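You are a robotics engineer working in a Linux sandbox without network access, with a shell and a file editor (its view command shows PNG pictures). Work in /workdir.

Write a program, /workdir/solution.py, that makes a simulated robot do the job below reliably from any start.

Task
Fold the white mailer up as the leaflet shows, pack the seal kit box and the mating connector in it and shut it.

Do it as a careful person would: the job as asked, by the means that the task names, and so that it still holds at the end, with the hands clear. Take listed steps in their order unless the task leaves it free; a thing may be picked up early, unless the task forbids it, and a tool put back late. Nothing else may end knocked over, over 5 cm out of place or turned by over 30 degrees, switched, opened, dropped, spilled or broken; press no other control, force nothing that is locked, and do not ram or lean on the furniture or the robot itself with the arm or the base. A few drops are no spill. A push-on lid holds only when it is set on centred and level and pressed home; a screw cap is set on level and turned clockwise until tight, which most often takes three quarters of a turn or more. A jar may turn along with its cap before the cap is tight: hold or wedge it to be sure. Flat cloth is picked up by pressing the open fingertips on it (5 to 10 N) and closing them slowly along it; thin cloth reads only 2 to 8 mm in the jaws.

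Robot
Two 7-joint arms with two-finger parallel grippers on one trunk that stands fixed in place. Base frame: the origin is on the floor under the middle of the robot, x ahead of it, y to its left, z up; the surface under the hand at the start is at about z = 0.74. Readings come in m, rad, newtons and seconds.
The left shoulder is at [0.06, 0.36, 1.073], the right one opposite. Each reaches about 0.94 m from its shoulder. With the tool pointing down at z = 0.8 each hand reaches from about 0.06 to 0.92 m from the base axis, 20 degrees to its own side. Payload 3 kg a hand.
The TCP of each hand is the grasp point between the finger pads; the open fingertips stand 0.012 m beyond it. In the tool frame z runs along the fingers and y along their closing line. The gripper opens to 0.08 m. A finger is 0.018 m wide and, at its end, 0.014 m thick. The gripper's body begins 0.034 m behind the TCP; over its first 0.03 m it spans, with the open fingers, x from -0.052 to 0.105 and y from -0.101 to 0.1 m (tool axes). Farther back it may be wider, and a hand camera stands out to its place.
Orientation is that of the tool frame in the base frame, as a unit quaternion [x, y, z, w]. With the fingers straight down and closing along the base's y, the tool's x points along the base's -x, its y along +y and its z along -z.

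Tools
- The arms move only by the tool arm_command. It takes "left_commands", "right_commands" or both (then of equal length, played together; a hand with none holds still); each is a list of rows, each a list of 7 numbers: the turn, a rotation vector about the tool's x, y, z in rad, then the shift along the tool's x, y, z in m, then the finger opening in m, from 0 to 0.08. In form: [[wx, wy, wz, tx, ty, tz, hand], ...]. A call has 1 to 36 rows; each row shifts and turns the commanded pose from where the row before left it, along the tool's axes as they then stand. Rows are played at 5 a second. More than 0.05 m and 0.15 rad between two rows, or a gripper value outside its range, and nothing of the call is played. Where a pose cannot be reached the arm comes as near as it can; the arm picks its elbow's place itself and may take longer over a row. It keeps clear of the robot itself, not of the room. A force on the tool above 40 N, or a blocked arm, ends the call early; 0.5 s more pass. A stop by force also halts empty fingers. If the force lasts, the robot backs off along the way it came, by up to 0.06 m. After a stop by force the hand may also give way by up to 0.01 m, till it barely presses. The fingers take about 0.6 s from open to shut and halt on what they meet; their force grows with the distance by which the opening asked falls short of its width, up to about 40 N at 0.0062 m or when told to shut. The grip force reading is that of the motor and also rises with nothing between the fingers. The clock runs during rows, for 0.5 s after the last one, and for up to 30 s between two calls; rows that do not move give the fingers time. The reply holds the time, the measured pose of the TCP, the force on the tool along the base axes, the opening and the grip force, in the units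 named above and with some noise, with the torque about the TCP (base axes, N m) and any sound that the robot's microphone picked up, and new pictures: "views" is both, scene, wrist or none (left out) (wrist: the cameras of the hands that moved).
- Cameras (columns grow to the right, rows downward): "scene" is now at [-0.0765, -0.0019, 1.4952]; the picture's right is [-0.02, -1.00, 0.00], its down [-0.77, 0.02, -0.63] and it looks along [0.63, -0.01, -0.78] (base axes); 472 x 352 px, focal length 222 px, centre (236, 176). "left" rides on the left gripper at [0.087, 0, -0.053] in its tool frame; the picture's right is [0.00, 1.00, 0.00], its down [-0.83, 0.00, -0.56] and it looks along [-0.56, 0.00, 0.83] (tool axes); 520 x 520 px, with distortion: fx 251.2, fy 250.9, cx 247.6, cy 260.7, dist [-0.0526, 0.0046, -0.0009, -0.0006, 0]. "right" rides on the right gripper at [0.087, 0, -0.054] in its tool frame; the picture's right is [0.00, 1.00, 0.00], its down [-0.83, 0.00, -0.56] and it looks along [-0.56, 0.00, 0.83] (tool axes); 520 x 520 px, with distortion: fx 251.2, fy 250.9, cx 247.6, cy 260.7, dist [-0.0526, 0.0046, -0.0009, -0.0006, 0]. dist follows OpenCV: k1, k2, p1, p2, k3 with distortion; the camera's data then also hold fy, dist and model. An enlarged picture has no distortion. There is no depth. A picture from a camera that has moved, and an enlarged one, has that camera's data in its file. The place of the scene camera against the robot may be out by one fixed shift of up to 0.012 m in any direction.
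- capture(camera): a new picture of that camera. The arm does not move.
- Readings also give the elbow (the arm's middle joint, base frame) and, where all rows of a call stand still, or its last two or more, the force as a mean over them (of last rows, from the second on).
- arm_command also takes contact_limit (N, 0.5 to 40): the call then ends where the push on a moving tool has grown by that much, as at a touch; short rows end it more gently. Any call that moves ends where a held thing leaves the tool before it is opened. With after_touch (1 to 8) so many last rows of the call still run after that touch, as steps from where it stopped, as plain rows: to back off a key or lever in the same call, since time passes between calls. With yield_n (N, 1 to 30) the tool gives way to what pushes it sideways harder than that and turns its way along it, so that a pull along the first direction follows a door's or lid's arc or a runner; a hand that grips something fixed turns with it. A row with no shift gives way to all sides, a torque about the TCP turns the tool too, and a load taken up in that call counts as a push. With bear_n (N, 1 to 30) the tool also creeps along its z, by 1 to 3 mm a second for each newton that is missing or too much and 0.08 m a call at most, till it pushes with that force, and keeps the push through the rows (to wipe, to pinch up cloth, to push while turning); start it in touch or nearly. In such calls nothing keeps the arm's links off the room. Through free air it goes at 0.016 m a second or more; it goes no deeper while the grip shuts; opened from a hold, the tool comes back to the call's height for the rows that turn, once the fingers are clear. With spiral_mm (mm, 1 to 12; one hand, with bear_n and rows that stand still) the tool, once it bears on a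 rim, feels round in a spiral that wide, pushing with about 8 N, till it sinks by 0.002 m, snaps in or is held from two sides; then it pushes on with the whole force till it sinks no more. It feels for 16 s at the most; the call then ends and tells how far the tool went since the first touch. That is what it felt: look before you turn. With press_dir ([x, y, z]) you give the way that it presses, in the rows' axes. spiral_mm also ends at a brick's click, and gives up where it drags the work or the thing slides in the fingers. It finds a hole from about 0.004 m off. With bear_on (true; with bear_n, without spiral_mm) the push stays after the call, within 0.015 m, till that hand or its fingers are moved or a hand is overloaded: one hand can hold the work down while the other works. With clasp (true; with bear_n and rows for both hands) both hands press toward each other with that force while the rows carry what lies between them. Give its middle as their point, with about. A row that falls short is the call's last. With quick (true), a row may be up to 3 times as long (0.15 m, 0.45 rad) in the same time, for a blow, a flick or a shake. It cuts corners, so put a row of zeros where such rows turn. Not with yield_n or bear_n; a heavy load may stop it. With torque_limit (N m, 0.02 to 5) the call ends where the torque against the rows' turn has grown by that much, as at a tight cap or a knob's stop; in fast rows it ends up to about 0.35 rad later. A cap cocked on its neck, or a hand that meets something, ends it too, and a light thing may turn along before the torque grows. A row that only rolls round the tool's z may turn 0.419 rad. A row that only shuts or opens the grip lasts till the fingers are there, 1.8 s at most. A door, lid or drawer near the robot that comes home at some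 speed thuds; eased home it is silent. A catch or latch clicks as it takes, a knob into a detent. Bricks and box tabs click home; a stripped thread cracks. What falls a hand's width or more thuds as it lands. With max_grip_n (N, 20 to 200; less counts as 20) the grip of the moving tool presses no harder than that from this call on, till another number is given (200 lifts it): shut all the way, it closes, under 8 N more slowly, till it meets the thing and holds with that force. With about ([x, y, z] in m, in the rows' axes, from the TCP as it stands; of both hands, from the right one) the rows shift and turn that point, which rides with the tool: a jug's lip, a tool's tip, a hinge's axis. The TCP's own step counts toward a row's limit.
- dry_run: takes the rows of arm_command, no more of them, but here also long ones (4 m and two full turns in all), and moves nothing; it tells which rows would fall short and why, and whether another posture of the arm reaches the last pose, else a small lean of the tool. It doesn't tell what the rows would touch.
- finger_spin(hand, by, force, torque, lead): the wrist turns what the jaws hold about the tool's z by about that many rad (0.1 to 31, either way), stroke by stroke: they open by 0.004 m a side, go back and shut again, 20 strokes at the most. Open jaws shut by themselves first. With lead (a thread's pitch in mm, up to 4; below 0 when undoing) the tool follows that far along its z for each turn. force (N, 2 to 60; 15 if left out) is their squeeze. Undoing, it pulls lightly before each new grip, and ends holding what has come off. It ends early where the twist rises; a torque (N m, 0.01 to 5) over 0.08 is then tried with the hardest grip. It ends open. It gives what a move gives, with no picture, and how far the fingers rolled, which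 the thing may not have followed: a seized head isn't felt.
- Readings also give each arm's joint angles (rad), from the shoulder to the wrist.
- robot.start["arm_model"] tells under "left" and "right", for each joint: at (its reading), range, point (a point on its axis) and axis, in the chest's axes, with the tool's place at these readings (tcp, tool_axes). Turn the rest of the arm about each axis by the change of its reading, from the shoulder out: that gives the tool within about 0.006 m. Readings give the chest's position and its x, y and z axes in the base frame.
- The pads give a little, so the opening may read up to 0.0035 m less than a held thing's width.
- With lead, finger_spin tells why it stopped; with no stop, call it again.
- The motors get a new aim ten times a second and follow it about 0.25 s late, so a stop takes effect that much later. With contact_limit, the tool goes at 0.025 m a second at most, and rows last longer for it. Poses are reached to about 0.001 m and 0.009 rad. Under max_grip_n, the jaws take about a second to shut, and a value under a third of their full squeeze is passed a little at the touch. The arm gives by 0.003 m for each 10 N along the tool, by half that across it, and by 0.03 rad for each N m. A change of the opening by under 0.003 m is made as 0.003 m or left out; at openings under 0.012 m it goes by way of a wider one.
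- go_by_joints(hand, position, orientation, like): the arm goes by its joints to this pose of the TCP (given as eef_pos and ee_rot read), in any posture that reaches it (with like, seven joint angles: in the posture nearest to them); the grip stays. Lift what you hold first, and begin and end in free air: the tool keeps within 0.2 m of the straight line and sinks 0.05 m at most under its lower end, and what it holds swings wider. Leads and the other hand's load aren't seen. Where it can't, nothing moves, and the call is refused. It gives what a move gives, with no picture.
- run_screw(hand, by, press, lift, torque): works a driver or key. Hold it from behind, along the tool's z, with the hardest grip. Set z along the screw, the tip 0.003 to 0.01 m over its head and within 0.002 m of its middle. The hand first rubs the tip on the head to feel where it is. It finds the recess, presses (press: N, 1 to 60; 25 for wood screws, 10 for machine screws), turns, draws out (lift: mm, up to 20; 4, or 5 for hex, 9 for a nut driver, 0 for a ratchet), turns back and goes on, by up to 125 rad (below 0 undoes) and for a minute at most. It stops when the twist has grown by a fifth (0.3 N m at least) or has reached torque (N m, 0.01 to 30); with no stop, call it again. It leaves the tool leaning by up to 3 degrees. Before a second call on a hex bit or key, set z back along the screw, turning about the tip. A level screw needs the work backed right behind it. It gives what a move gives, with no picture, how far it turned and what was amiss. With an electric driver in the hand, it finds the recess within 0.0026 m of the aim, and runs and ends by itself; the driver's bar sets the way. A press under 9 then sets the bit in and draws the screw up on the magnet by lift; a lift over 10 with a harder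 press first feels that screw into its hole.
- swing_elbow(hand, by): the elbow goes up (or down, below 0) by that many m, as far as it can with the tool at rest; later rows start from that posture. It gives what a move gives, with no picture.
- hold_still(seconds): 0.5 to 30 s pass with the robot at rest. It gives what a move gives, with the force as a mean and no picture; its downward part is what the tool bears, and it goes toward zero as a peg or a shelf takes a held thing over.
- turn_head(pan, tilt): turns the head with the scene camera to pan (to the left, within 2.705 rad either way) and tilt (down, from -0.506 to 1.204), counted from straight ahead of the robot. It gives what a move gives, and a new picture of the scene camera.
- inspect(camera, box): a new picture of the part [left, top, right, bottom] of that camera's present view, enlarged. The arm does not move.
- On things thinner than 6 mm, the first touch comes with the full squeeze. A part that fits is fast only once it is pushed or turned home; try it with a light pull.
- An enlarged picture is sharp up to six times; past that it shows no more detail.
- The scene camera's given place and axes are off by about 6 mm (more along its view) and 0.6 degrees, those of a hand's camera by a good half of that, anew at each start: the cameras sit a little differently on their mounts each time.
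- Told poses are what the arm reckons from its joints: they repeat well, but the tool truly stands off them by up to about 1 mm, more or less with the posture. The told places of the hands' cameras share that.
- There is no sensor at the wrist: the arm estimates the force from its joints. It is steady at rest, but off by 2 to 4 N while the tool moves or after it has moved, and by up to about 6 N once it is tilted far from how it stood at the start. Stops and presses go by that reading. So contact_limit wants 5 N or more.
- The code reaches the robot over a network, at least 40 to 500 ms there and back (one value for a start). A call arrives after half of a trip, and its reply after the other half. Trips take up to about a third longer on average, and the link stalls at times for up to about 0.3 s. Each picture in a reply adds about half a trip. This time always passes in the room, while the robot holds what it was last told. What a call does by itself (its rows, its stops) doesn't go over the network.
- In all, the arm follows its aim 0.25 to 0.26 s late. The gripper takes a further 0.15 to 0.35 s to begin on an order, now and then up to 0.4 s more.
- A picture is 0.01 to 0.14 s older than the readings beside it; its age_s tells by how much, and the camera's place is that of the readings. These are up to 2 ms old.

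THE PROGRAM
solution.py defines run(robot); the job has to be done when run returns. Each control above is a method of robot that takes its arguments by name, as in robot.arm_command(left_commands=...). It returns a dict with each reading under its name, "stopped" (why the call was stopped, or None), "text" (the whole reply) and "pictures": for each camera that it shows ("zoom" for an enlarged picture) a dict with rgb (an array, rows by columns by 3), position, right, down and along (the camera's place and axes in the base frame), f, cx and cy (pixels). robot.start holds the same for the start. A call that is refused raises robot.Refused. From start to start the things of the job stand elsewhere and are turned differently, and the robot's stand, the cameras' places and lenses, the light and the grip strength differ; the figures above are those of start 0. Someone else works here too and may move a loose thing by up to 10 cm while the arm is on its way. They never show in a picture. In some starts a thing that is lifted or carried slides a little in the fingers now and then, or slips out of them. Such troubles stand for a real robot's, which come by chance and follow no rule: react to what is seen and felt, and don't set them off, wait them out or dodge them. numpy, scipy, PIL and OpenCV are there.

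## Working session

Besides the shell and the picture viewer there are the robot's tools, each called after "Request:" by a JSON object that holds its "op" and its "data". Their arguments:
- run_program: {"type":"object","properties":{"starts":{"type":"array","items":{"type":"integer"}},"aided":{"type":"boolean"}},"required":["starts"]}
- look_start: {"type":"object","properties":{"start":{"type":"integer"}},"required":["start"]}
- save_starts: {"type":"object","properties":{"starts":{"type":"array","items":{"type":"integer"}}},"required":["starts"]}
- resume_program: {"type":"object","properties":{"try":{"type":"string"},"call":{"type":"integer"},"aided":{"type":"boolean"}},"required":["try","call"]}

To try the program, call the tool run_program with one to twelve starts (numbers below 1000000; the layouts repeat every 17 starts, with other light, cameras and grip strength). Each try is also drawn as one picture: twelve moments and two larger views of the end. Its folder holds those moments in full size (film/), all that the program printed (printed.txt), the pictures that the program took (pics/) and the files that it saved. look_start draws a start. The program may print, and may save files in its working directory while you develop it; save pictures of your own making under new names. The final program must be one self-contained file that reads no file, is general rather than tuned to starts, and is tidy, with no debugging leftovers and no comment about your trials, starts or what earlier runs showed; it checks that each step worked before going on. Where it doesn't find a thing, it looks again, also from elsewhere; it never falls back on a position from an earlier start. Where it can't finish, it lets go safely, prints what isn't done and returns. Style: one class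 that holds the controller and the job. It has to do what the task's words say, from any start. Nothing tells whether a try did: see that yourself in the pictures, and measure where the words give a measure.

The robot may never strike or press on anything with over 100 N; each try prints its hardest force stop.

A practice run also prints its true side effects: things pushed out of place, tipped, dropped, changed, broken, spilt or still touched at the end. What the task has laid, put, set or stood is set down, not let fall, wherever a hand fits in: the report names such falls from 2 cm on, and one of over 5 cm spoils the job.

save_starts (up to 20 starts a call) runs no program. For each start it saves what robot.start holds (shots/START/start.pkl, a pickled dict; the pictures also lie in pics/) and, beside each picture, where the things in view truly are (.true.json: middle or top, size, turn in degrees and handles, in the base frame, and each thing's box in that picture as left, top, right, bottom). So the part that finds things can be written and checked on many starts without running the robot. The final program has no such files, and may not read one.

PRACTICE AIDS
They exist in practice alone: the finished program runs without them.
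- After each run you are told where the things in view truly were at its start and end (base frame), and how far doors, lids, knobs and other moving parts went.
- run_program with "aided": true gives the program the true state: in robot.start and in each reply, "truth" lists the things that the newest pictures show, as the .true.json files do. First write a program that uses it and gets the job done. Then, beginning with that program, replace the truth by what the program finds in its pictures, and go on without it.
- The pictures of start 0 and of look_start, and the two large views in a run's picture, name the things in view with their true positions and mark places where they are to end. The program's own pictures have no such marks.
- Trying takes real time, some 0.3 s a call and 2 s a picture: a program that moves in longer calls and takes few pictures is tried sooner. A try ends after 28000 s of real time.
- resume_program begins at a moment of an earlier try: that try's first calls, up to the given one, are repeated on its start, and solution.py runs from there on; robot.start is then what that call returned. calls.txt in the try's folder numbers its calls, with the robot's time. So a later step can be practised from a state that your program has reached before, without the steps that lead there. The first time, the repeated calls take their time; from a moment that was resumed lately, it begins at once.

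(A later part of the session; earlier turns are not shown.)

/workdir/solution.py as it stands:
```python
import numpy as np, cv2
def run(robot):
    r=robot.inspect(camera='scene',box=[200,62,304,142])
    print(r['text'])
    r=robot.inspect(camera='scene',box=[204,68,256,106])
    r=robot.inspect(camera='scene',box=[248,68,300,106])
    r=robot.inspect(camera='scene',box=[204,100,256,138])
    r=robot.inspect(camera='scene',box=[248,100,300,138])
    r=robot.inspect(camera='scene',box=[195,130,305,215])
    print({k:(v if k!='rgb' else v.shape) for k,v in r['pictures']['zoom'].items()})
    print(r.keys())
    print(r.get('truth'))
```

View /workdir/runs/002_start0/film.png

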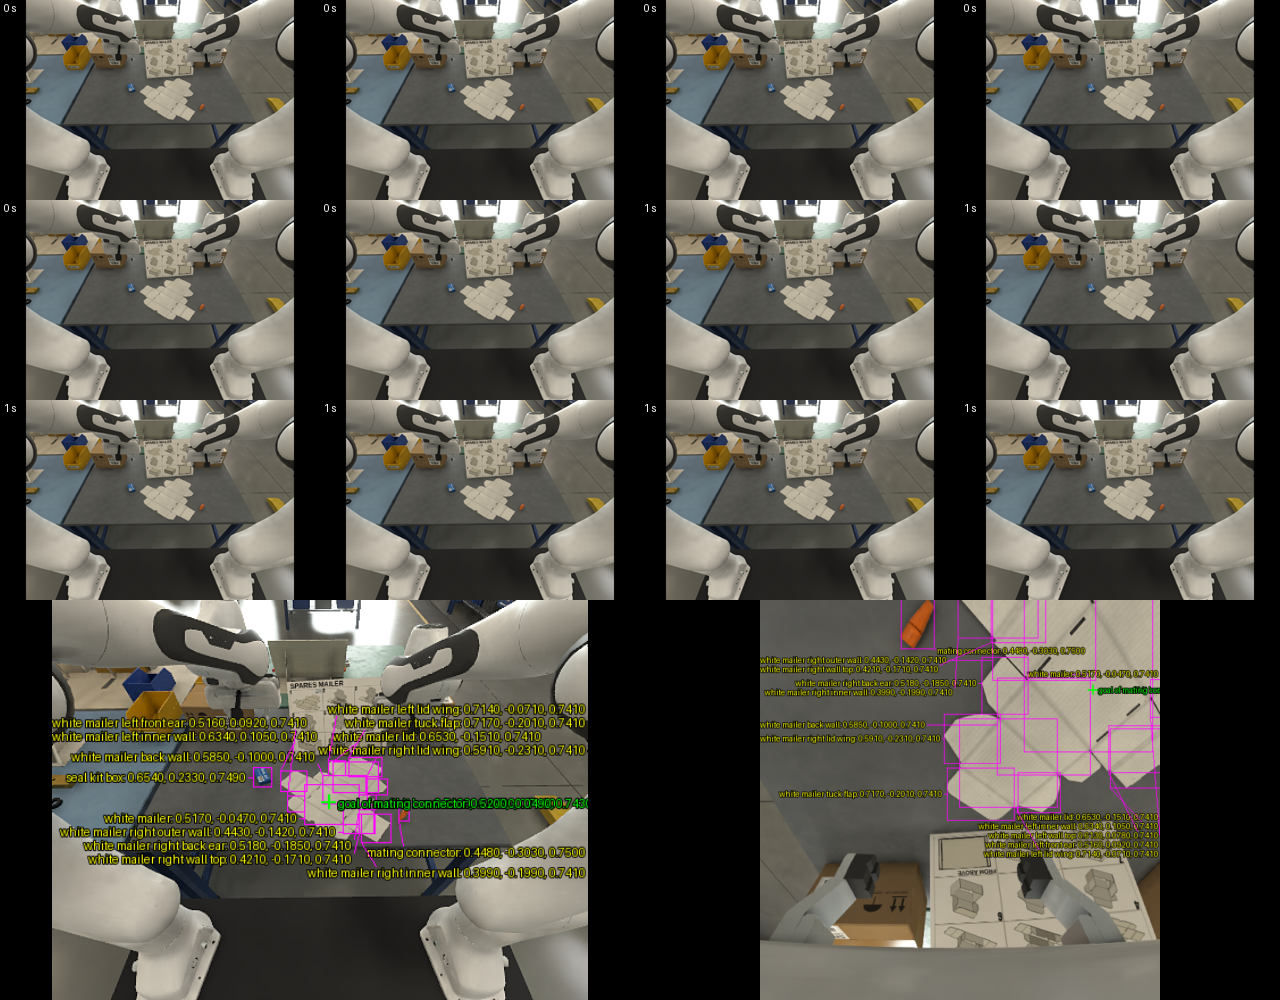

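```bash
cd /workdir; python3 -c "
import cv2,numpy as np
I=[cv2.imread(f'runs/002_start0/pics/00{i}_zoom.png') for i in range(1,7)]
m=np.vstack([np.hstack(I[1:3]),np.hstack(I[3:5]),np.hstack([I[0],I[5]])])
cv2.imwrite('pics/a.png',cv2.resize(m,None,fx=1.5,fy=1.5,interpolation=cv2.INTER_CUBIC))"
```

```text
(no output)
```

View /workdir/pics/a.png

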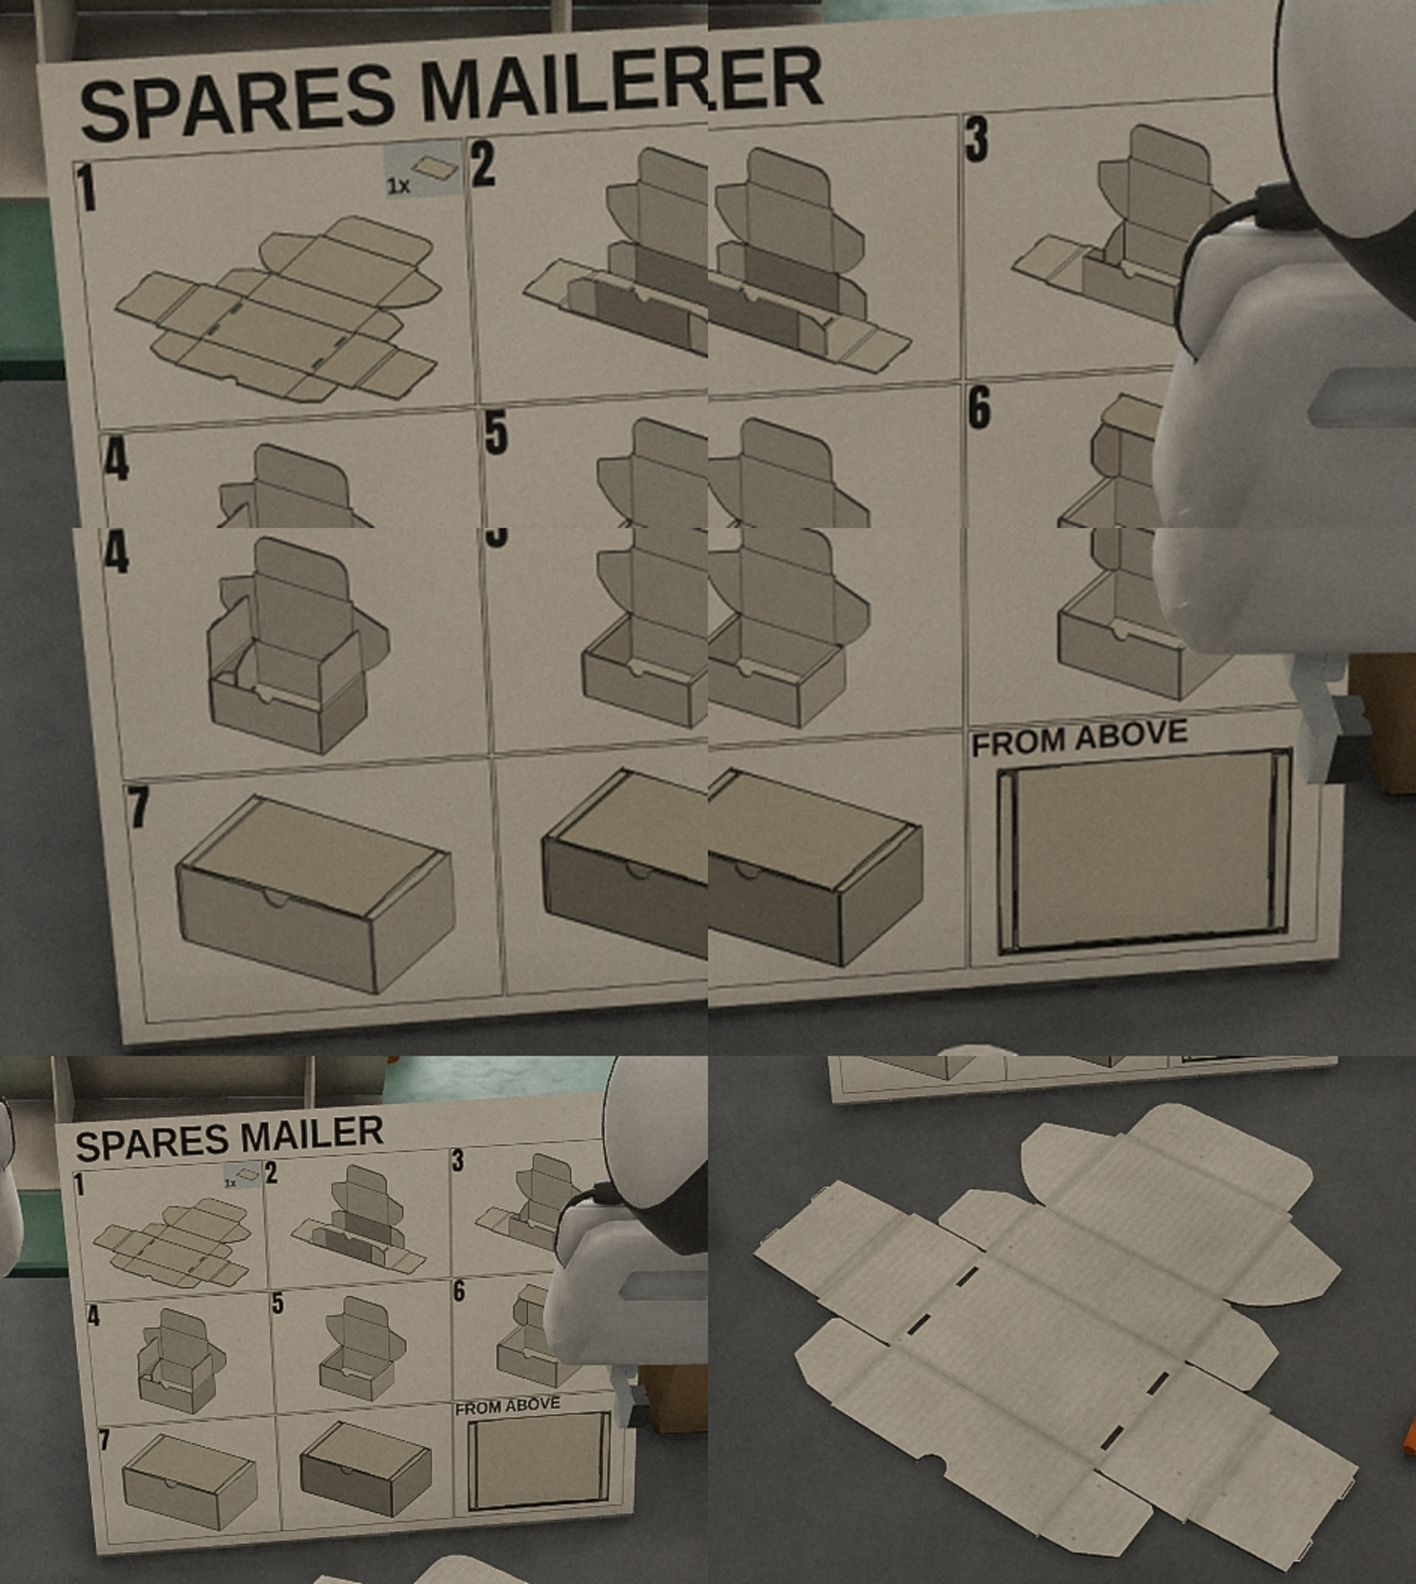

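```bash
cd /workdir; cat > geo.py <<'EOF'
import json,numpy as np,collections
acc=collections.defaultdict(lambda:collections.defaultdict(list))
for s in range(17):
    T={}
    for c in ['scene','left','right']:
        for t in json.load(open(f'shots/{s}/pics/000_{c}.true.json'))['things']:
            T[t['name']]=t
    m=T['white mailer']; a=np.radians(m['yaw']); c=np.array(m['centre'])
    R=np.array([[np.cos(a),-np.sin(a),0],[np.sin(a),np.cos(a),0],[0,0,1]])
    for k,t in T.items():
        if 'mailer' not in k: continue
        for f in ['centre','pivot','top']:
            if f in t: acc[k][f].append(R.T@(np.array(t[f])-c))
        if 'handles' in t: acc[k]['h'].append(R.T@(np.array(t['handles'][0])-c))
        if 'axis' in t: acc[k]['axis'].append(R.T@np.array(t['axis'])/1000)
for k in sorted(acc):
    print(k,len(list(acc[k].values())[0]),{f:(np.round(np.mean(v,0)*1000,1).tolist(),round(float(np.std(v,0).max()*1000),1)) for f,v in acc[k].items()})
EOF
python3 geo.py
```

```text
mailer leaflet 4 {'centre': ([-78.4, 206.1, 132.0], 278.2)}
white mailer 17 {'centre': ([0.0, 0.0, 0.0], 0.0)}
white mailer back wall 15 {'centre': ([-0.1, 86.8, 0.0], 0.8), 'pivot': ([0.0, 54.0, 0.0], 0.6), 'axis': ([1.0, 0.0, 0.0], 0.0)}
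white mailer front wall 11 {'centre': ([0.2, -86.2, 0.0], 0.4), 'pivot': ([0.1, -54.2, 0.0], 0.4), 'axis': ([-1.0, -0.0, 0.0], 0.0)}
white mailer inside 17 {'top': ([-0.0, 4.1, 2.0], 0.4)}
white mailer left back ear 12 {'centre': ([-109.2, 85.0, 0.0], 0.6), 'pivot': ([-85.1, 87.1, 0.0], 0.7), 'h': ([-127.2, 81.1, 0.0], 0.8), 'axis': ([-0.0, 1.0, 0.0], 0.0)}
white mailer left front ear 11 {'centre': ([-108.5, -85.4, 0.0], 0.7), 'pivot': ([-84.7, -87.3, 0.0], 0.6), 'h': ([-126.8, -81.5, 0.0], 0.8), 'axis': ([-0.0, 1.0, 0.0], 0.0)}
white mailer left inner wall 11 {'centre': ([-192.0, -0.2, 0.0], 1.1), 'pivot': ([-160.0, -0.2, 0.0], 1.0), 'h': ([-216.4, -0.1, 0.0], 1.2), 'axis': ([-0.0, 1.0, 0.0], 0.0)}
white mailer left lid wing 11 {'centre': ([-101.6, 171.2, 0.0], 1.1), 'pivot': ([-77.5, 169.5, 0.0], 1.0), 'h': ([-125.6, 181.4, 0.0], 1.1), 'axis': ([-0.0, 1.0, 0.0], 0.0)}
white mailer left outer wall 15 {'centre': ([-121.0, -0.0, 0.0], 0.6), 'pivot': ([-88.3, -0.1, 0.0], 0.5), 'axis': ([-0.0, 1.0, 0.0], 0.0)}
white mailer left wall top 13 {'centre': ([-156.9, -0.2, 0.0], 0.8), 'pivot': ([-153.3, -0.3, 0.0], 0.9), 'axis': ([-0.0, 1.0, 0.0], 0.0)}
white mailer lid 14 {'centre': ([-0.3, 171.7, 0.0], 1.3), 'pivot': ([-0.3, 119.1, 0.0], 1.0), 'axis': ([1.0, 0.0, 0.0], 0.0)}
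white mailer right back ear 13 {'centre': ([108.7, 85.4, 0.0], 0.9), 'pivot': ([84.9, 87.4, 0.0], 0.7), 'h': ([126.9, 81.6, 0.0], 0.8), 'axis': ([0.0, -1.0, 0.0], 0.0)}
white mailer right front ear 11 {'centre': ([108.9, -84.9, 0.0], 0.7), 'pivot': ([85.0, -87.2, 0.0], 0.5), 'h': ([127.0, -81.0, 0.0], 0.6), 'axis': ([0.0, -1.0, 0.0], 0.0)}
white mailer right inner wall 12 {'centre': ([192.3, 0.2, 0.0], 0.9), 'pivot': ([160.1, 0.2, 0.0], 0.9), 'h': ([216.4, 0.3, 0.0], 1.1), 'axis': ([0.0, -1.0, 0.0], 0.0)}
white mailer right lid wing 15 {'centre': ([100.8, 171.6, 0.0], 1.1), 'pivot': ([76.8, 169.9, 0.0], 1.1), 'h': ([124.8, 182.0, 0.0], 1.0), 'axis': ([0.0, -1.0, 0.0], 0.0)}
white mailer right outer wall 13 {'centre': ([121.0, 0.2, 0.0], 0.5), 'pivot': ([88.2, -0.1, 0.0], 0.5), 'axis': ([0.0, -1.0, 0.0], 0.0)}
white mailer right wall top 12 {'centre': ([156.9, 0.1, 0.0], 1.0), 'pivot': ([153.3, 0.1, 0.0], 0.8), 'axis': ([0.0, -1.0, 0.0], 0.0)}
white mailer tuck flap 11 {'centre': ([-0.7, 252.8, 0.0], 1.5), 'pivot': ([-0.6, 223.7, 0.0], 1.2), 'h': ([-0.9, 273.9, 0.0], 1.3), 'axis': ([1.0, 0.0, 0.0], 0.0)}
```

```bash
cd /workdir; pip list 2>/dev/null | head -40; which gcc g++ cc; mkdir -p dev; cat > dev/lib0.py <<'EOF'
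import numpy as np, cv2, pickle
from scipy.spatial.transform import Rotation as Rot, Slerp
np.set_printoptions(precision=4, suppress=True, linewidth=200)
def rz(a): return Rot.from_euler('z',a,degrees=True).as_matrix()
def ry(a): return Rot.from_euler('y',a,degrees=True).as_matrix()
def rx(a): return Rot.from_euler('x',a,degrees=True).as_matrix()
DOWN=np.diag([-1.,1,-1])
class B:
    def __init__(s,robot):
        s.r=robot; s.last=robot.start; s.cmd={}; s.op={}; s.T={}
        s.sync(); s.note(robot.start)
        for h in('left','right'): s.op[h]=min(0.08,max(0,s.last[h+'_opening']))
    def meas(s,h): return np.array(s.last[h+'_eef_pos']),Rot.from_quat(s.last[h+'_ee_rot']).as_matrix()
    def sync(s,hs=('left','right')):
        for h in hs: s.cmd[h]=s.meas(h)
    def note(s,r):
        if 'left_eef_pos' in r: s.last=r
        for t in r.get('truth') or []: s.T[t['name'].replace('white mailer ','')]=t
        s.seen=[t['name'].replace('white mailer ','') for t in r.get('truth') or []]
        return r
    def angles(s):
        return {''.join(w[0] for w in k.split())+('' if len(k.split())>1 else k[1:]):s.T[k]['now'] for k in s.seen if 'now' in s.T[k] and abs(s.T[k]['now'])>0.5}
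    def move(s,left=None,right=None,step=0.02,turn=0.12,tag='',**kw):
        P={h:w for h,w in(('left',left),('right',right)) if w is not None}
        n=max(len(w) for w in P.values())
        rows={h:[] for h in P}
        for i in range(n):
            k=1; seg={}
            for h,w in P.items():
                e=w[min(i,len(w)-1)]
                p0,R0=s.cmd[h]
                p=p0 if e[0] is None else np.array(e[0],float); R=R0 if e[1] is None else e[1]
                o=e[2] if len(e)>2 and e[2] is not None else s.op[h]
                rv=Rot.from_matrix(R0.T@R).as_rotvec()
                k=max(k,int(np.ceil(np.linalg.norm(p-p0)/step-1e-6)),int(np.ceil(np.linalg.norm(rv)/turn-1e-6)))
                seg[h]=(p0,R0,p,R,rv,o)
            for h,(p0,R0,p,R,rv,o) in seg.items():
                for j in range(k):
                    Rj=R0@Rot.from_rotvec(rv*j/k).as_matrix()
                    rows[h].append([*map(float,rv/k),*map(float,Rj.T@(p-p0)/k),float(o)])
                s.cmd[h]=(p,R); s.op[h]=o
        N=len(next(iter(rows.values())))
        views=kw.pop('views',None)
        for a in range(0,N,36):
            args={h+'_commands':rows[h][a:a+36] for h in rows}
            if views and a+36>=N: args['views']=views
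            r=s.note(s.r.arm_command(**args,**kw))
            if r['stopped']: break
        s.report(tag,P,r)
        if r['stopped'] or kw.get('bear_n') or kw.get('yield_n'): s.sync(P)
        return r
    def report(s,tag,P,r):
        out=f"[{r['time_s']:.1f}] {tag}"
        for h in P:
            p,R=s.meas(h)
            out+=f" {h[0]}: p={p} e={np.round((p-s.cmd[h][0])*1000,1)} er={np.degrees(np.linalg.norm(Rot.from_matrix(R.T@s.cmd[h][1]).as_rotvec())):.1f} F={np.round(r[h+'_ft_force'],1)} o={r[h+'_opening']}"
        print(out,s.angles(),'STOP '+str(r['stopped']) if r['stopped'] else '')
        known=('time_s','left_','right_','chest','head')
        extra=[l for l in r['text'].split('\n') if not l.startswith(known)]
        if extra: print('     ',extra)
    def frame(s):
        m=s.T['white mailer']; return np.array([*m['centre'][:2],0.74]),rz(m['yaw'])
EOF
cat > dev/e1.py <<'EOF'
def run(robot):
    b=B(robot)
    c,M=b.frame(); print(c,M)
    # row semantics
    p0,R0=b.meas('left')
    r=robot.arm_command(left_commands=[[0,0,0.15,0.045,0,0,0.08]]+[[0,0,0,0,0,0,0.08]]*3); b.note(r)
    print(r['text'])
    p1,R1=b.meas('left'); print('shift in old axes',R0.T@(p1-p0))
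    b.sync()
    # outline pictures: camera straight down
    Rd=DOWN@ry(34.2)
    print('along',Rd@np.array([-0.56,0,0.83]))
    b.move(left=[([0.5,0.35,1.05],DOWN)],right=[([0.6,-0.096,1.0],Rd)],step=0.04,views='both',tag='top')
    b.move(right=[([0.66,-0.096,1.0],Rd)],step=0.04,views='wrist',tag='top')
    for box in ([0,0,260,260],[260,0,520,260],[0,170,260,430],[260,170,520,430]):
        robot.inspect(camera='right',box=box)
    # look at the left gripper from the right camera
    Rl=DOWN
    Rr=rz(90)@DOWN@ry(-55.8)
    print('along',Rr@np.array([-0.56,0,0.83]))
    b.move(right=[([0.5,-0.25,1.05],rz(90)@DOWN)],step=0.04)
    b.move(left=[([0.5,0.1,0.95],Rl,0.04)],right=[([0.5,-0.2,1.05],Rr)],step=0.04,views='both',tag='side')
    robot.inspect(camera='right',box=[130,130,390,390])
    b.move(left=[([0.5,0.1,0.95],rz(-90)@Rl,0.04)],step=0.04,views='none',tag='side2')
    robot.capture(camera='right')
    robot.inspect(camera='right',box=[130,130,390,390])
    robot.inspect(camera='right',box=[200,210,300,310])
EOF
cat dev/lib0.py dev/e1.py > solution.py
```

```text
which: no gcc in (/usr/local/sbin:/usr/local/bin:/usr/sbin:/usr/bin:/sbin:/bin)
which: no g++ in (/usr/local/sbin:/usr/local/bin:/usr/sbin:/usr/bin:/sbin:/bin)
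which: no cc in (/usr/local/sbin:/usr/local/bin:/usr/sbin:/usr/bin:/sbin:/bin)
```

Request:
{"op": "run_program", "data": {"starts": [15], "aided": true}}

```text
start 15: the program ran to its end; ended at 19 s after 14 calls; force stops 0; side effects: none; picture: runs/003_start15/film.png
truly, at the start (base frame, m): white mailer middle [0.589, -0.096, 0.741], turned -84.0 degrees; seal kit box middle [0.46, 0.204, 0.749], turned 83.0 degrees; white mailer inside top [0.593, -0.095, 0.743], turned -84.0 degrees; mating connector middle [0.658, -0.402, 0.75], turned 49.0 degrees; white mailer right front ear middle [0.516, -0.213, 0.741], turned to -0.0 degrees (shut 90.0, open 0.0); white mailer right inner wall middle [0.609, -0.287, 0.741], turned to 0.0 degrees (shut 90.0, open 0.0); white mailer left inner wall middle [0.568, 0.095, 0.741], turned to 0.0 degrees (shut 90.0, open 0.0); white mailer right wall top middle [0.606, -0.252, 0.741], turned to 0.0 degrees (shut 90.0, open 0.0); white mailer left wall top middle [0.572, 0.06, 0.741], turned to 0.0 degrees (shut 90.0, open 0.0); white mailer right outer wall middle [0.602, -0.216, 0.741], turned to -0.0 degrees (shut 90.0, open 0.0); white mailer left outer wall middle [0.576, 0.025, 0.741], turned to -0.0 degrees (shut 90.0, open 0.0); white mailer left front ear middle [0.492, 0.003, 0.741], turned to -0.0 degrees (shut 90.0, open 0.0); white mailer front wall middle [0.503, -0.105, 0.741], turned to 0.0 degrees (shut 90.0, open 0.0); white mailer left back ear middle [0.662, 0.022, 0.741], turned to 0.0 degrees (shut 90.0, open 0.0); white mailer right back ear middle [0.685, -0.195, 0.741], turned to 0.0 degrees (shut 90.0, open 0.0); white mailer left lid wing middle [0.748, 0.023, 0.741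], turned to 0.0 degrees (shut 90.0, open 0.0)
truly, at the end (base frame, m): white mailer middle [0.589, -0.096, 0.741], turned -84.0 degrees; seal kit box middle [0.46, 0.204, 0.749], turned 83.0 degrees; white mailer inside top [0.593, -0.095, 0.743], turned -84.0 degrees; mating connector middle [0.658, -0.402, 0.75], turned 49.0 degrees; white mailer left inner wall middle [0.568, 0.095, 0.741], turned to 0.0 degrees (shut 90.0, open 0.0); white mailer left wall top middle [0.572, 0.06, 0.741], turned to 0.0 degrees (shut 90.0, open 0.0); white mailer left front ear middle [0.492, 0.003, 0.741], turned to -0.0 degrees (shut 90.0, open 0.0); white mailer left outer wall middle [0.576, 0.025, 0.741], turned to -0.0 degrees (shut 90.0, open 0.0); white mailer left back ear middle [0.662, 0.022, 0.741], turned to 0.0 degrees (shut 90.0, open 0.0); white mailer front wall middle [0.503, -0.105, 0.741], turned to 0.0 degrees (shut 90.0, open 0.0); white mailer right front ear middle [0.516, -0.213, 0.741], turned to -0.0 degrees (shut 90.0, open 0.0); white mailer right outer wall middle [0.602, -0.216, 0.741], turned to -0.0 degrees (shut 90.0, open 0.0); white mailer right wall top middle [0.606, -0.252, 0.741], turned to 0.0 degrees (shut 90.0, open 0.0); white mailer back wall middle [0.675, -0.086, 0.741], turned to -0.0 degrees (shut 90.0, open 0.0); white mailer left lid wing middle [0.748, 0.023, 0.741], turned to 0.0 degrees (shut 90.0, open 0.0); white mailer right inner wall middle [0.609, -0.287, 0.741], turned to 0.0 degrees (shut 90.0, open 0.0)
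truly, parts that move: white mailer right front ear turns from 90 (shut) to 0 (open) degrees: -0 at the start, -0 to -0 on the way, -0 at the end; white mailer right inner wall turns from 90 (shut) to 0 (open) degrees: 0 at the start, 0 to 0 on the way, 0 at the end; white mailer left inner wall turns from 90 (shut) to 0 (open) degrees: 0 at the start, 0 to 0 on the way, 0 at the end; white mailer right wall top turns from 90 (shut) to 0 (open) degrees: 0 at the start, 0 to 0 on the way, 0 at the end; white mailer left wall top turns from 90 (shut) to 0 (open) degrees: 0 at the start, 0 to 0 on the way, 0 at the end; white mailer right outer wall turns from 90 (shut) to 0 (open) degrees: -0 at the start, -0 to -0 on the way, -0 at the end; white mailer left outer wall turns from 90 (shut) to 0 (open) degrees: -0 at the start, -0 to -0 on the way, -0 at the end; white mailer left front ear turns from 90 (shut) to 0 (open) degrees: -0 at the start, -0 to -0 on the way, -0 at the end
[ 0.589 -0.096  0.74 ] [[ 0.1045  0.9945  0.    ]
 [-0.9945  0.1045 -0.    ]
 [-0.      0.      1.    ]]
time_s: 1.4
left_eef_pos: [0.5011, 0.1585, 1.0594]
left_ee_rot: [0.077, 0.997, -0.001, 0.001]
left_ft_force: [1.0, 0.4, -0.2]
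left_mean force: [0.23, 0.19, -0.02]
left_ft_torque: [-0.03, 0.16, 0.06]
left_opening: 0.0799
left_grip_force: 0.0
left_joint angles: [0.326, -0.175, 0.098, 2.3, 0.021, 1.012, 0.258]
left_elbow: [0.0822, 0.344, 1.398]
right_eef_pos: [0.4803, -0.3151, 1.0371]
right_ee_rot: [0.0, 1.0, 0.0, 0.0]
right_ft_force: [-1.3, -1.3, 0.4]
right_mean force: [-1.25, -1.31, 0.25]
right_ft_torque: [0.21, -0.13, -0.01]
right_opening: 0.0799
right_grip_force: 0.1
right_joint angles: [0.021, -0.337, 0.082, 2.522, 0.033, 0.955, 0.08]
right_elbow: [0.0328, -0.3539, 1.3981]
left joints allow a turn about the tool's z of: [4.014, -1.745]
chest position: [0.0001, -0.0001, 1.073]
chest axes: [[1.0, 0.0, 0.0], [0.0, 1.0, 0.0], [0.0, 0.0, 1.0]]
head pan, tilt: [-0.157, 0.866]
shift in old axes [ 0.0446 -0.0004 -0.0001]
along [-0.0034  0.     -1.0012]
[4.3] top l: p=[0.4988 0.3489 1.0503] e=[-1.2 -1.1  0.3] er=0.4 F=[ 0.2 -0.8  0.1] o=0.0799 r: p=[ 0.5995 -0.0969  0.9998] e=[-0.5 -0.9 -0.2] er=0.3 F=[-1.  -0.8 -0.1] o=0.0799 {} 
      ["left joints allow a turn about the tool's z of: [4.363, -2.094]", "right joints allow a turn about the tool's z of: [1.745, -4.712]"]
[5.8] top r: p=[ 0.66   -0.0965  1.0005] e=[ 0.  -0.5  0.5] er=0.3 F=[-0.7 -1.  -0.1] o=0.0799 {} 
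      ["right joints allow a turn about the tool's z of: [1.745, -4.363]"]
along [ 0.      1.0012 -0.0034]
[10.4]  r: p=[ 0.5003 -0.2513  1.0499] e=[ 0.3 -1.3 -0.1] er=0.4 F=[-1.7 -0.5 -0.7] o=0.0799 {} 
      ["right joints allow a turn about the tool's z of: [4.189, -2.269]"]
[13.7] side l: p=[0.5    0.1013 0.9496] e=[ 0.   1.3 -0.4] er=0.4 F=[0.8 0.  0.5] o=0.0401 r: p=[ 0.5005 -0.2002  1.0501] e=[ 0.5 -0.2  0.1] er=0.3 F=[-0.3 -0.7 -0.1] o=0.0799 {} 
      ["left joints allow a turn about the tool's z of: [4.189, -1.396]", "right joints allow a turn about the tool's z of: [4.189, -1.396]"]
[17.9] side2 l: p=[0.4997 0.1013 0.9499] e=[-0.3  1.3 -0.1] er=0.4 F=[-0.1 -1.4 -0.4] o=0.0401 {} 
      ["left joints allow a turn about the tool's z of: [2.618, -2.967]"]
```

```bash
cd /workdir; ls runs/003_start15/pics; cat > mont.py <<'EOF'
import sys,cv2,numpy as np,glob,os
# usage: mont.py out cols size files...
out,cols,size=sys.argv[1],int(sys.argv[2]),int(sys.argv[3])
I=[]
for f in sys.argv[4:]:
    im=cv2.imread(f); k=size/im.shape[1]
    im=cv2.resize(im,None,fx=k,fy=k,interpolation=cv2.INTER_CUBIC if k>1 else cv2.INTER_AREA)[:,:size]
    cv2.putText(im,os.path.basename(f)[:-4],(4,16),0,0.55,(0,255,255),1)
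    I.append(im)
rows=[]
for i in range(0,len(I),cols):
    r=I[i:i+cols]; H=max(x.shape[0] for x in r)
    r=[cv2.copyMakeBorder(x,0,H-x.shape[0],0,size-x.shape[1],0) for x in r]
    r+=[np.zeros((H,size,3),np.uint8)]*(cols-len(r))
    rows.append(np.hstack(r))
cv2.imwrite(out,np.vstack(rows))
EOF
python3 mont.py pics/a.png 3 520 $(ls runs/003_start15/pics/*.png | tail -n +4)
```

```text
000_left.json
000_left.png
000_right.json
000_right.png
000_scene.json
000_scene.png
002_left.json
002_left.png
002_right.json
002_right.png
002_scene.json
002_scene.png
003_right.json
003_right.png
004_zoom.json
004_zoom.png
005_zoom.json
005_zoom.png
006_zoom.json
006_zoom.png
007_zoom.json
007_zoom.png
010_left.json
010_left.png
010_right.json
010_right.png
010_scene.json
010_scene.png
011_zoom.json
011_zoom.png
013_right.json
013_right.png
014_zoom.json
014_zoom.png
015_zoom.json
015_zoom.png
```

View /workdir/pics/a.png

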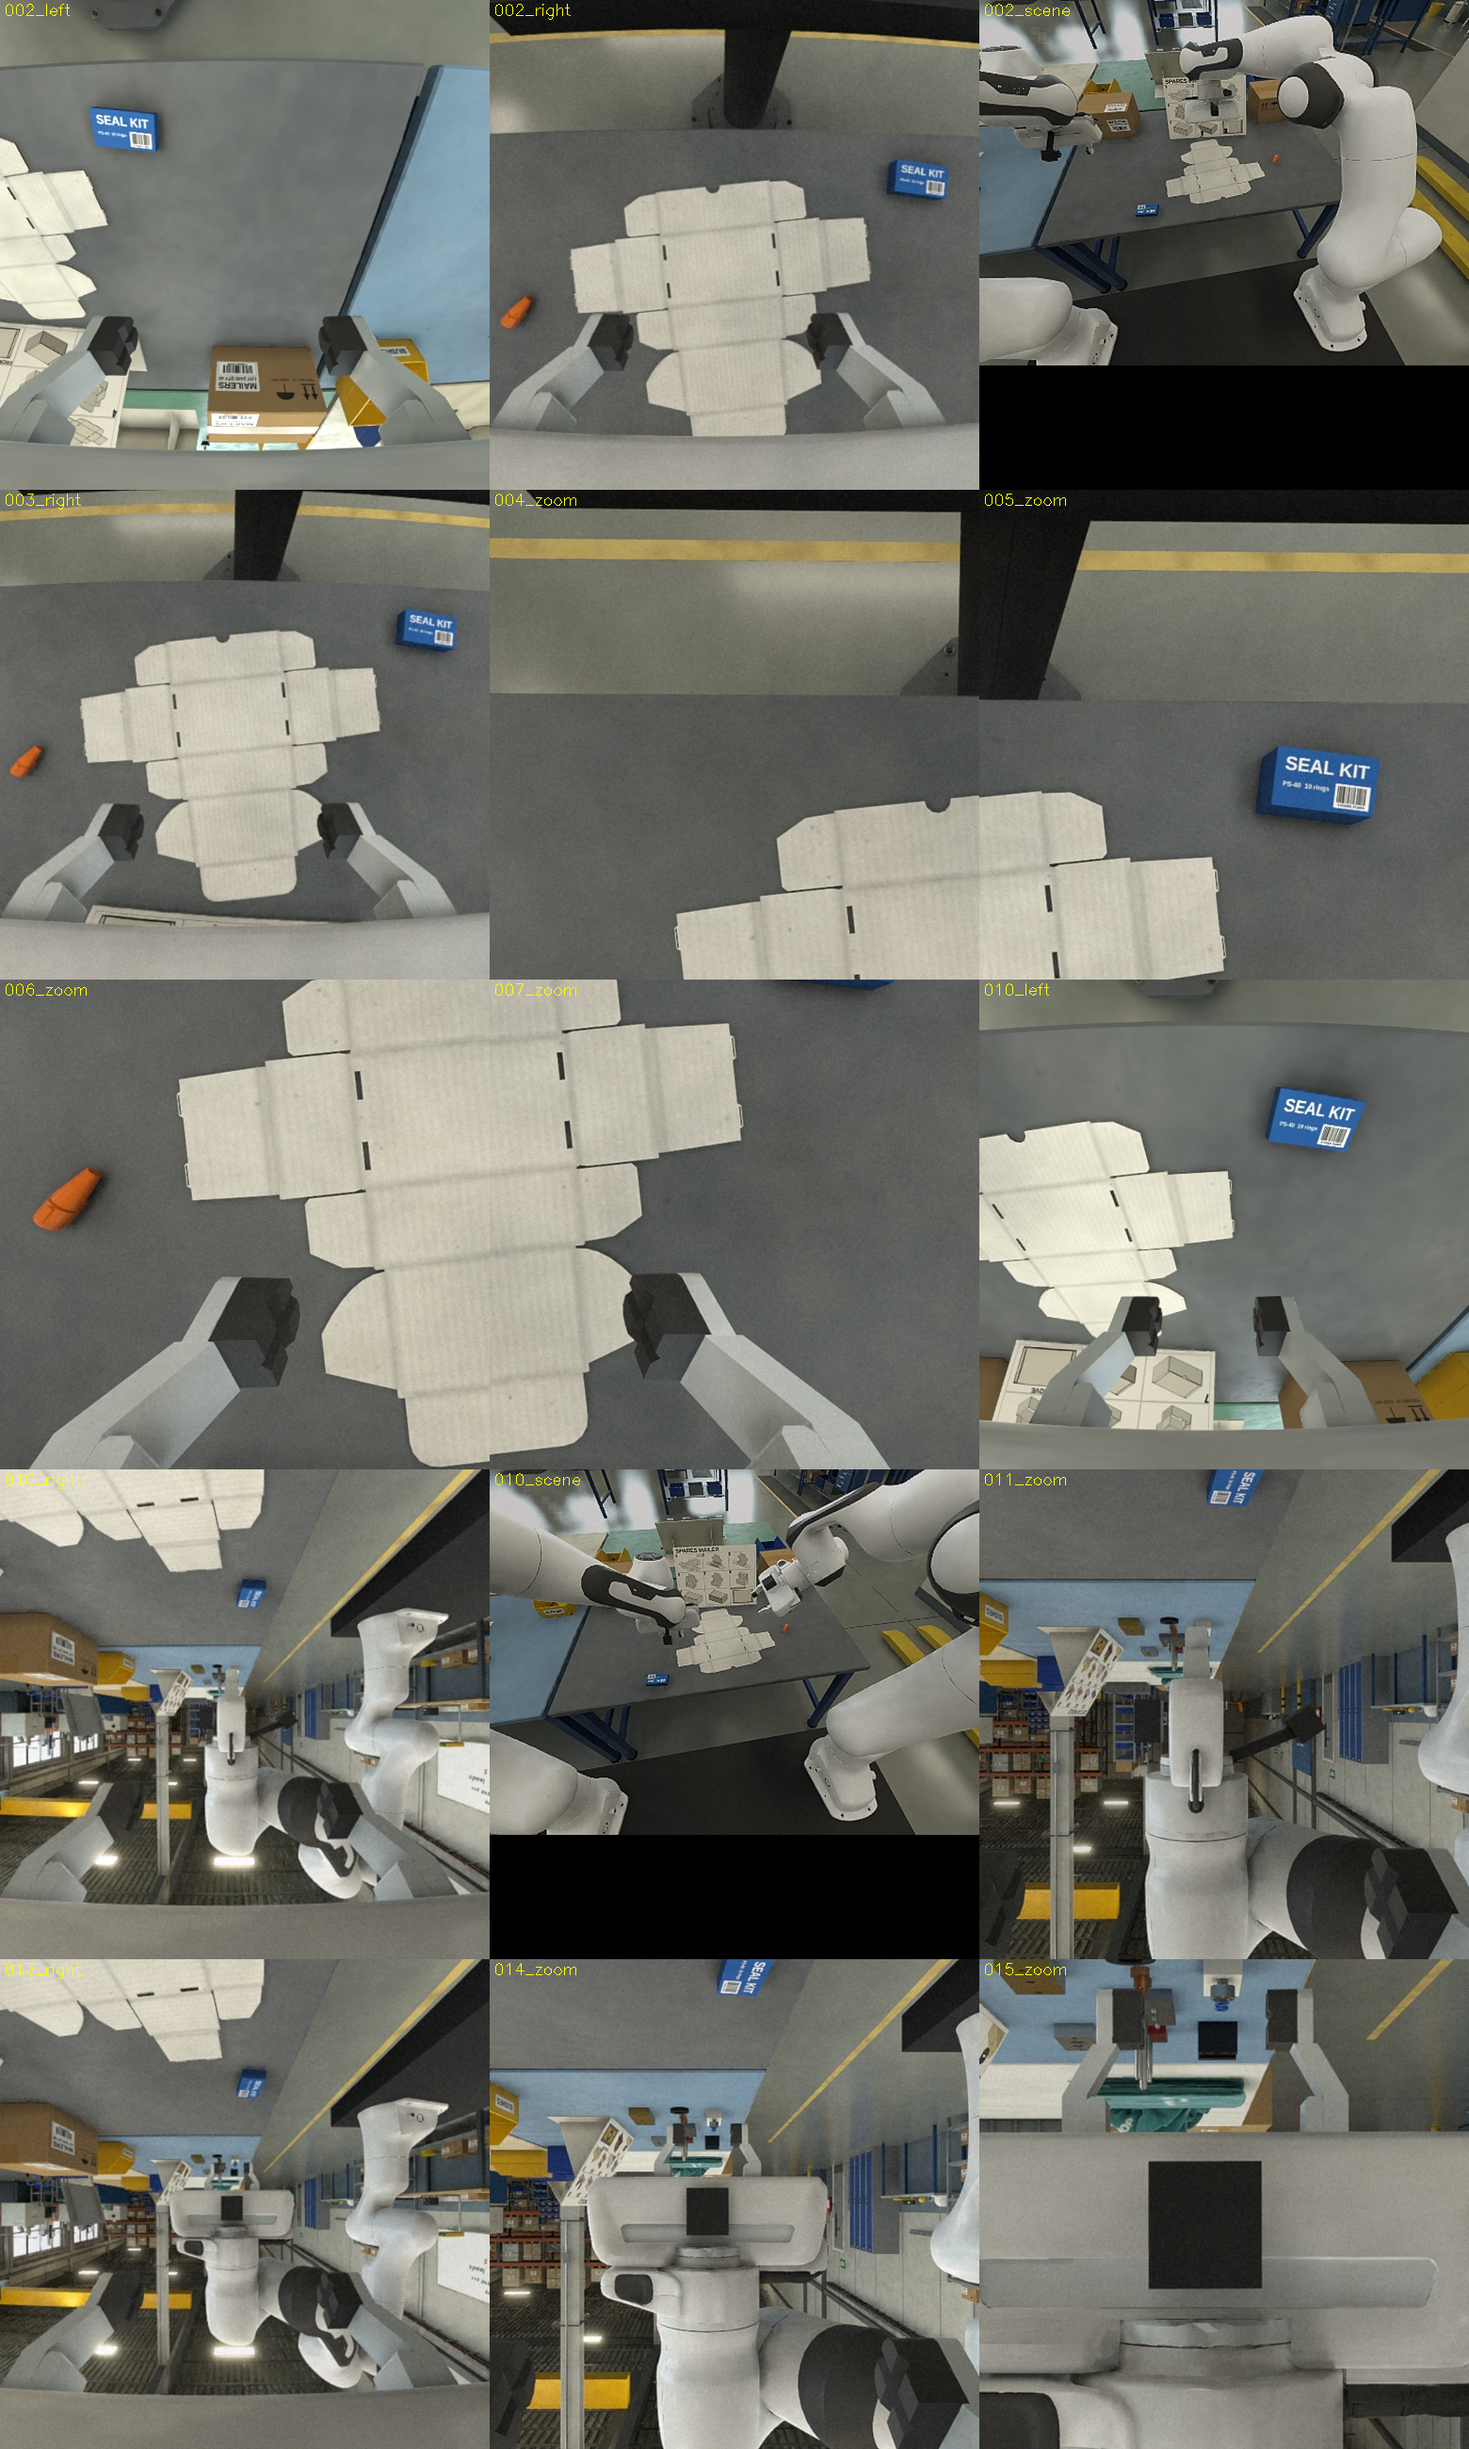

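```bash
cd /workdir; cat > vis.py <<'EOF'
import json,cv2,numpy as np
def load(p):
    c=json.load(open(p+'.json')); c['rgb']=cv2.imread(p+'.png')[:,:,::-1].copy()
    for k in('position','right','down','along'): c[k]=np.array(c[k],float)
    return c
def proj(c,P):
    d=np.asarray(P,float)-c['position']
    z=d@c['along']; x=d@c['right']/z; y=d@c['down']/z
    if c.get('dist') is not None:
        k1,k2,p1,p2,k3=c['dist']; r2=x*x+y*y; g=1+k1*r2+k2*r2**2+k3*r2**3
        x,y=x*g+2*p1*x*y+p2*(r2+2*x*x),y*g+p1*(r2+2*y*y)+2*p2*x*y
    return np.stack([c['cx']+c['f']*x,c['cy']+c.get('fy',c['f'])*y],-1)
def rect(c,O,U,V,ur,vr,s):
    u=np.arange(ur[0],ur[1],1/s); v=np.arange(vr[1],vr[0],-1/s)
    P=np.array(O)+u[None,:,None]*np.array(U)/1000+v[:,None,None]*np.array(V)/1000
    q=proj(c,P).astype(np.float32)-0.5
    return cv2.remap(c['rgb'],q[...,0],q[...,1],cv2.INTER_CUBIC)
def grid(im,ur,vr,s,step):
    im=im.copy(); o=im.copy()
    for u in range(int(np.ceil(ur[0]/step))*step,int(ur[1]),step):
        x=int((u-ur[0])*s); cv2.line(o,(x,0),(x,im.shape[0]),(255,0,0),1); cv2.putText(im,str(u),(x+2,12),0,0.4,(255,255,0),1)
    for v in range(int(np.ceil(vr[0]/step))*step,int(vr[1]),step):
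        y=int((vr[1]-v)*s); cv2.line(o,(0,y),(im.shape[1],y),(255,0,0),1); cv2.putText(im,str(v),(2,y-2),0,0.4,(255,255,0),1)
    return cv2.addWeighted(im,0.7,o,0.3,0)
EOF
cat > t.py <<'EOF'
from vis import *
a=np.radians(-84); U=[np.cos(a),np.sin(a),0]; V=[-np.sin(a),np.cos(a),0]
ur=(-240,240);vr=(-130,295);s=3
ims=[rect(load(f'runs/003_start15/pics/00{i}_zoom'),[0.589,-0.096,0.743],U,V,ur,vr,s) for i in(4,5,6,7)]
im=np.max(ims,0)
cv2.imwrite('pics/a.png',grid(im,ur,vr,s,20)[:,:,::-1])
c=load('runs/003_start15/pics/015_zoom')
i1=grid(rect(c,[0.4997,0.1013-0.009,0.9499],[1,0,0],[0,0,1],(-60,60),(-20,60),6),(-60,60),(-20,60),6,5)
c=load('runs/003_start15/pics/014_zoom')
i2=grid(rect(c,[0.4997,0.1013-0.015,0.9499],[1,0,0],[0,0,1],(-130,110),(-20,260),3),(-130,110),(-20,260),3,20)
c=load('runs/003_start15/pics/011_zoom')
i3=grid(rect(c,[0.5,0.1013,0.9499],[1,0,0],[0,0,1],(-160,80),(-20,260),3),(-160,80),(-20,260),3,20)
cv2.imwrite('pics/b.png',np.vstack([np.hstack([i1,i1*0]),np.hstack([i2,i3])])[:,:,::-1])
EOF
python3 t.py
```

```text
(no output)
```

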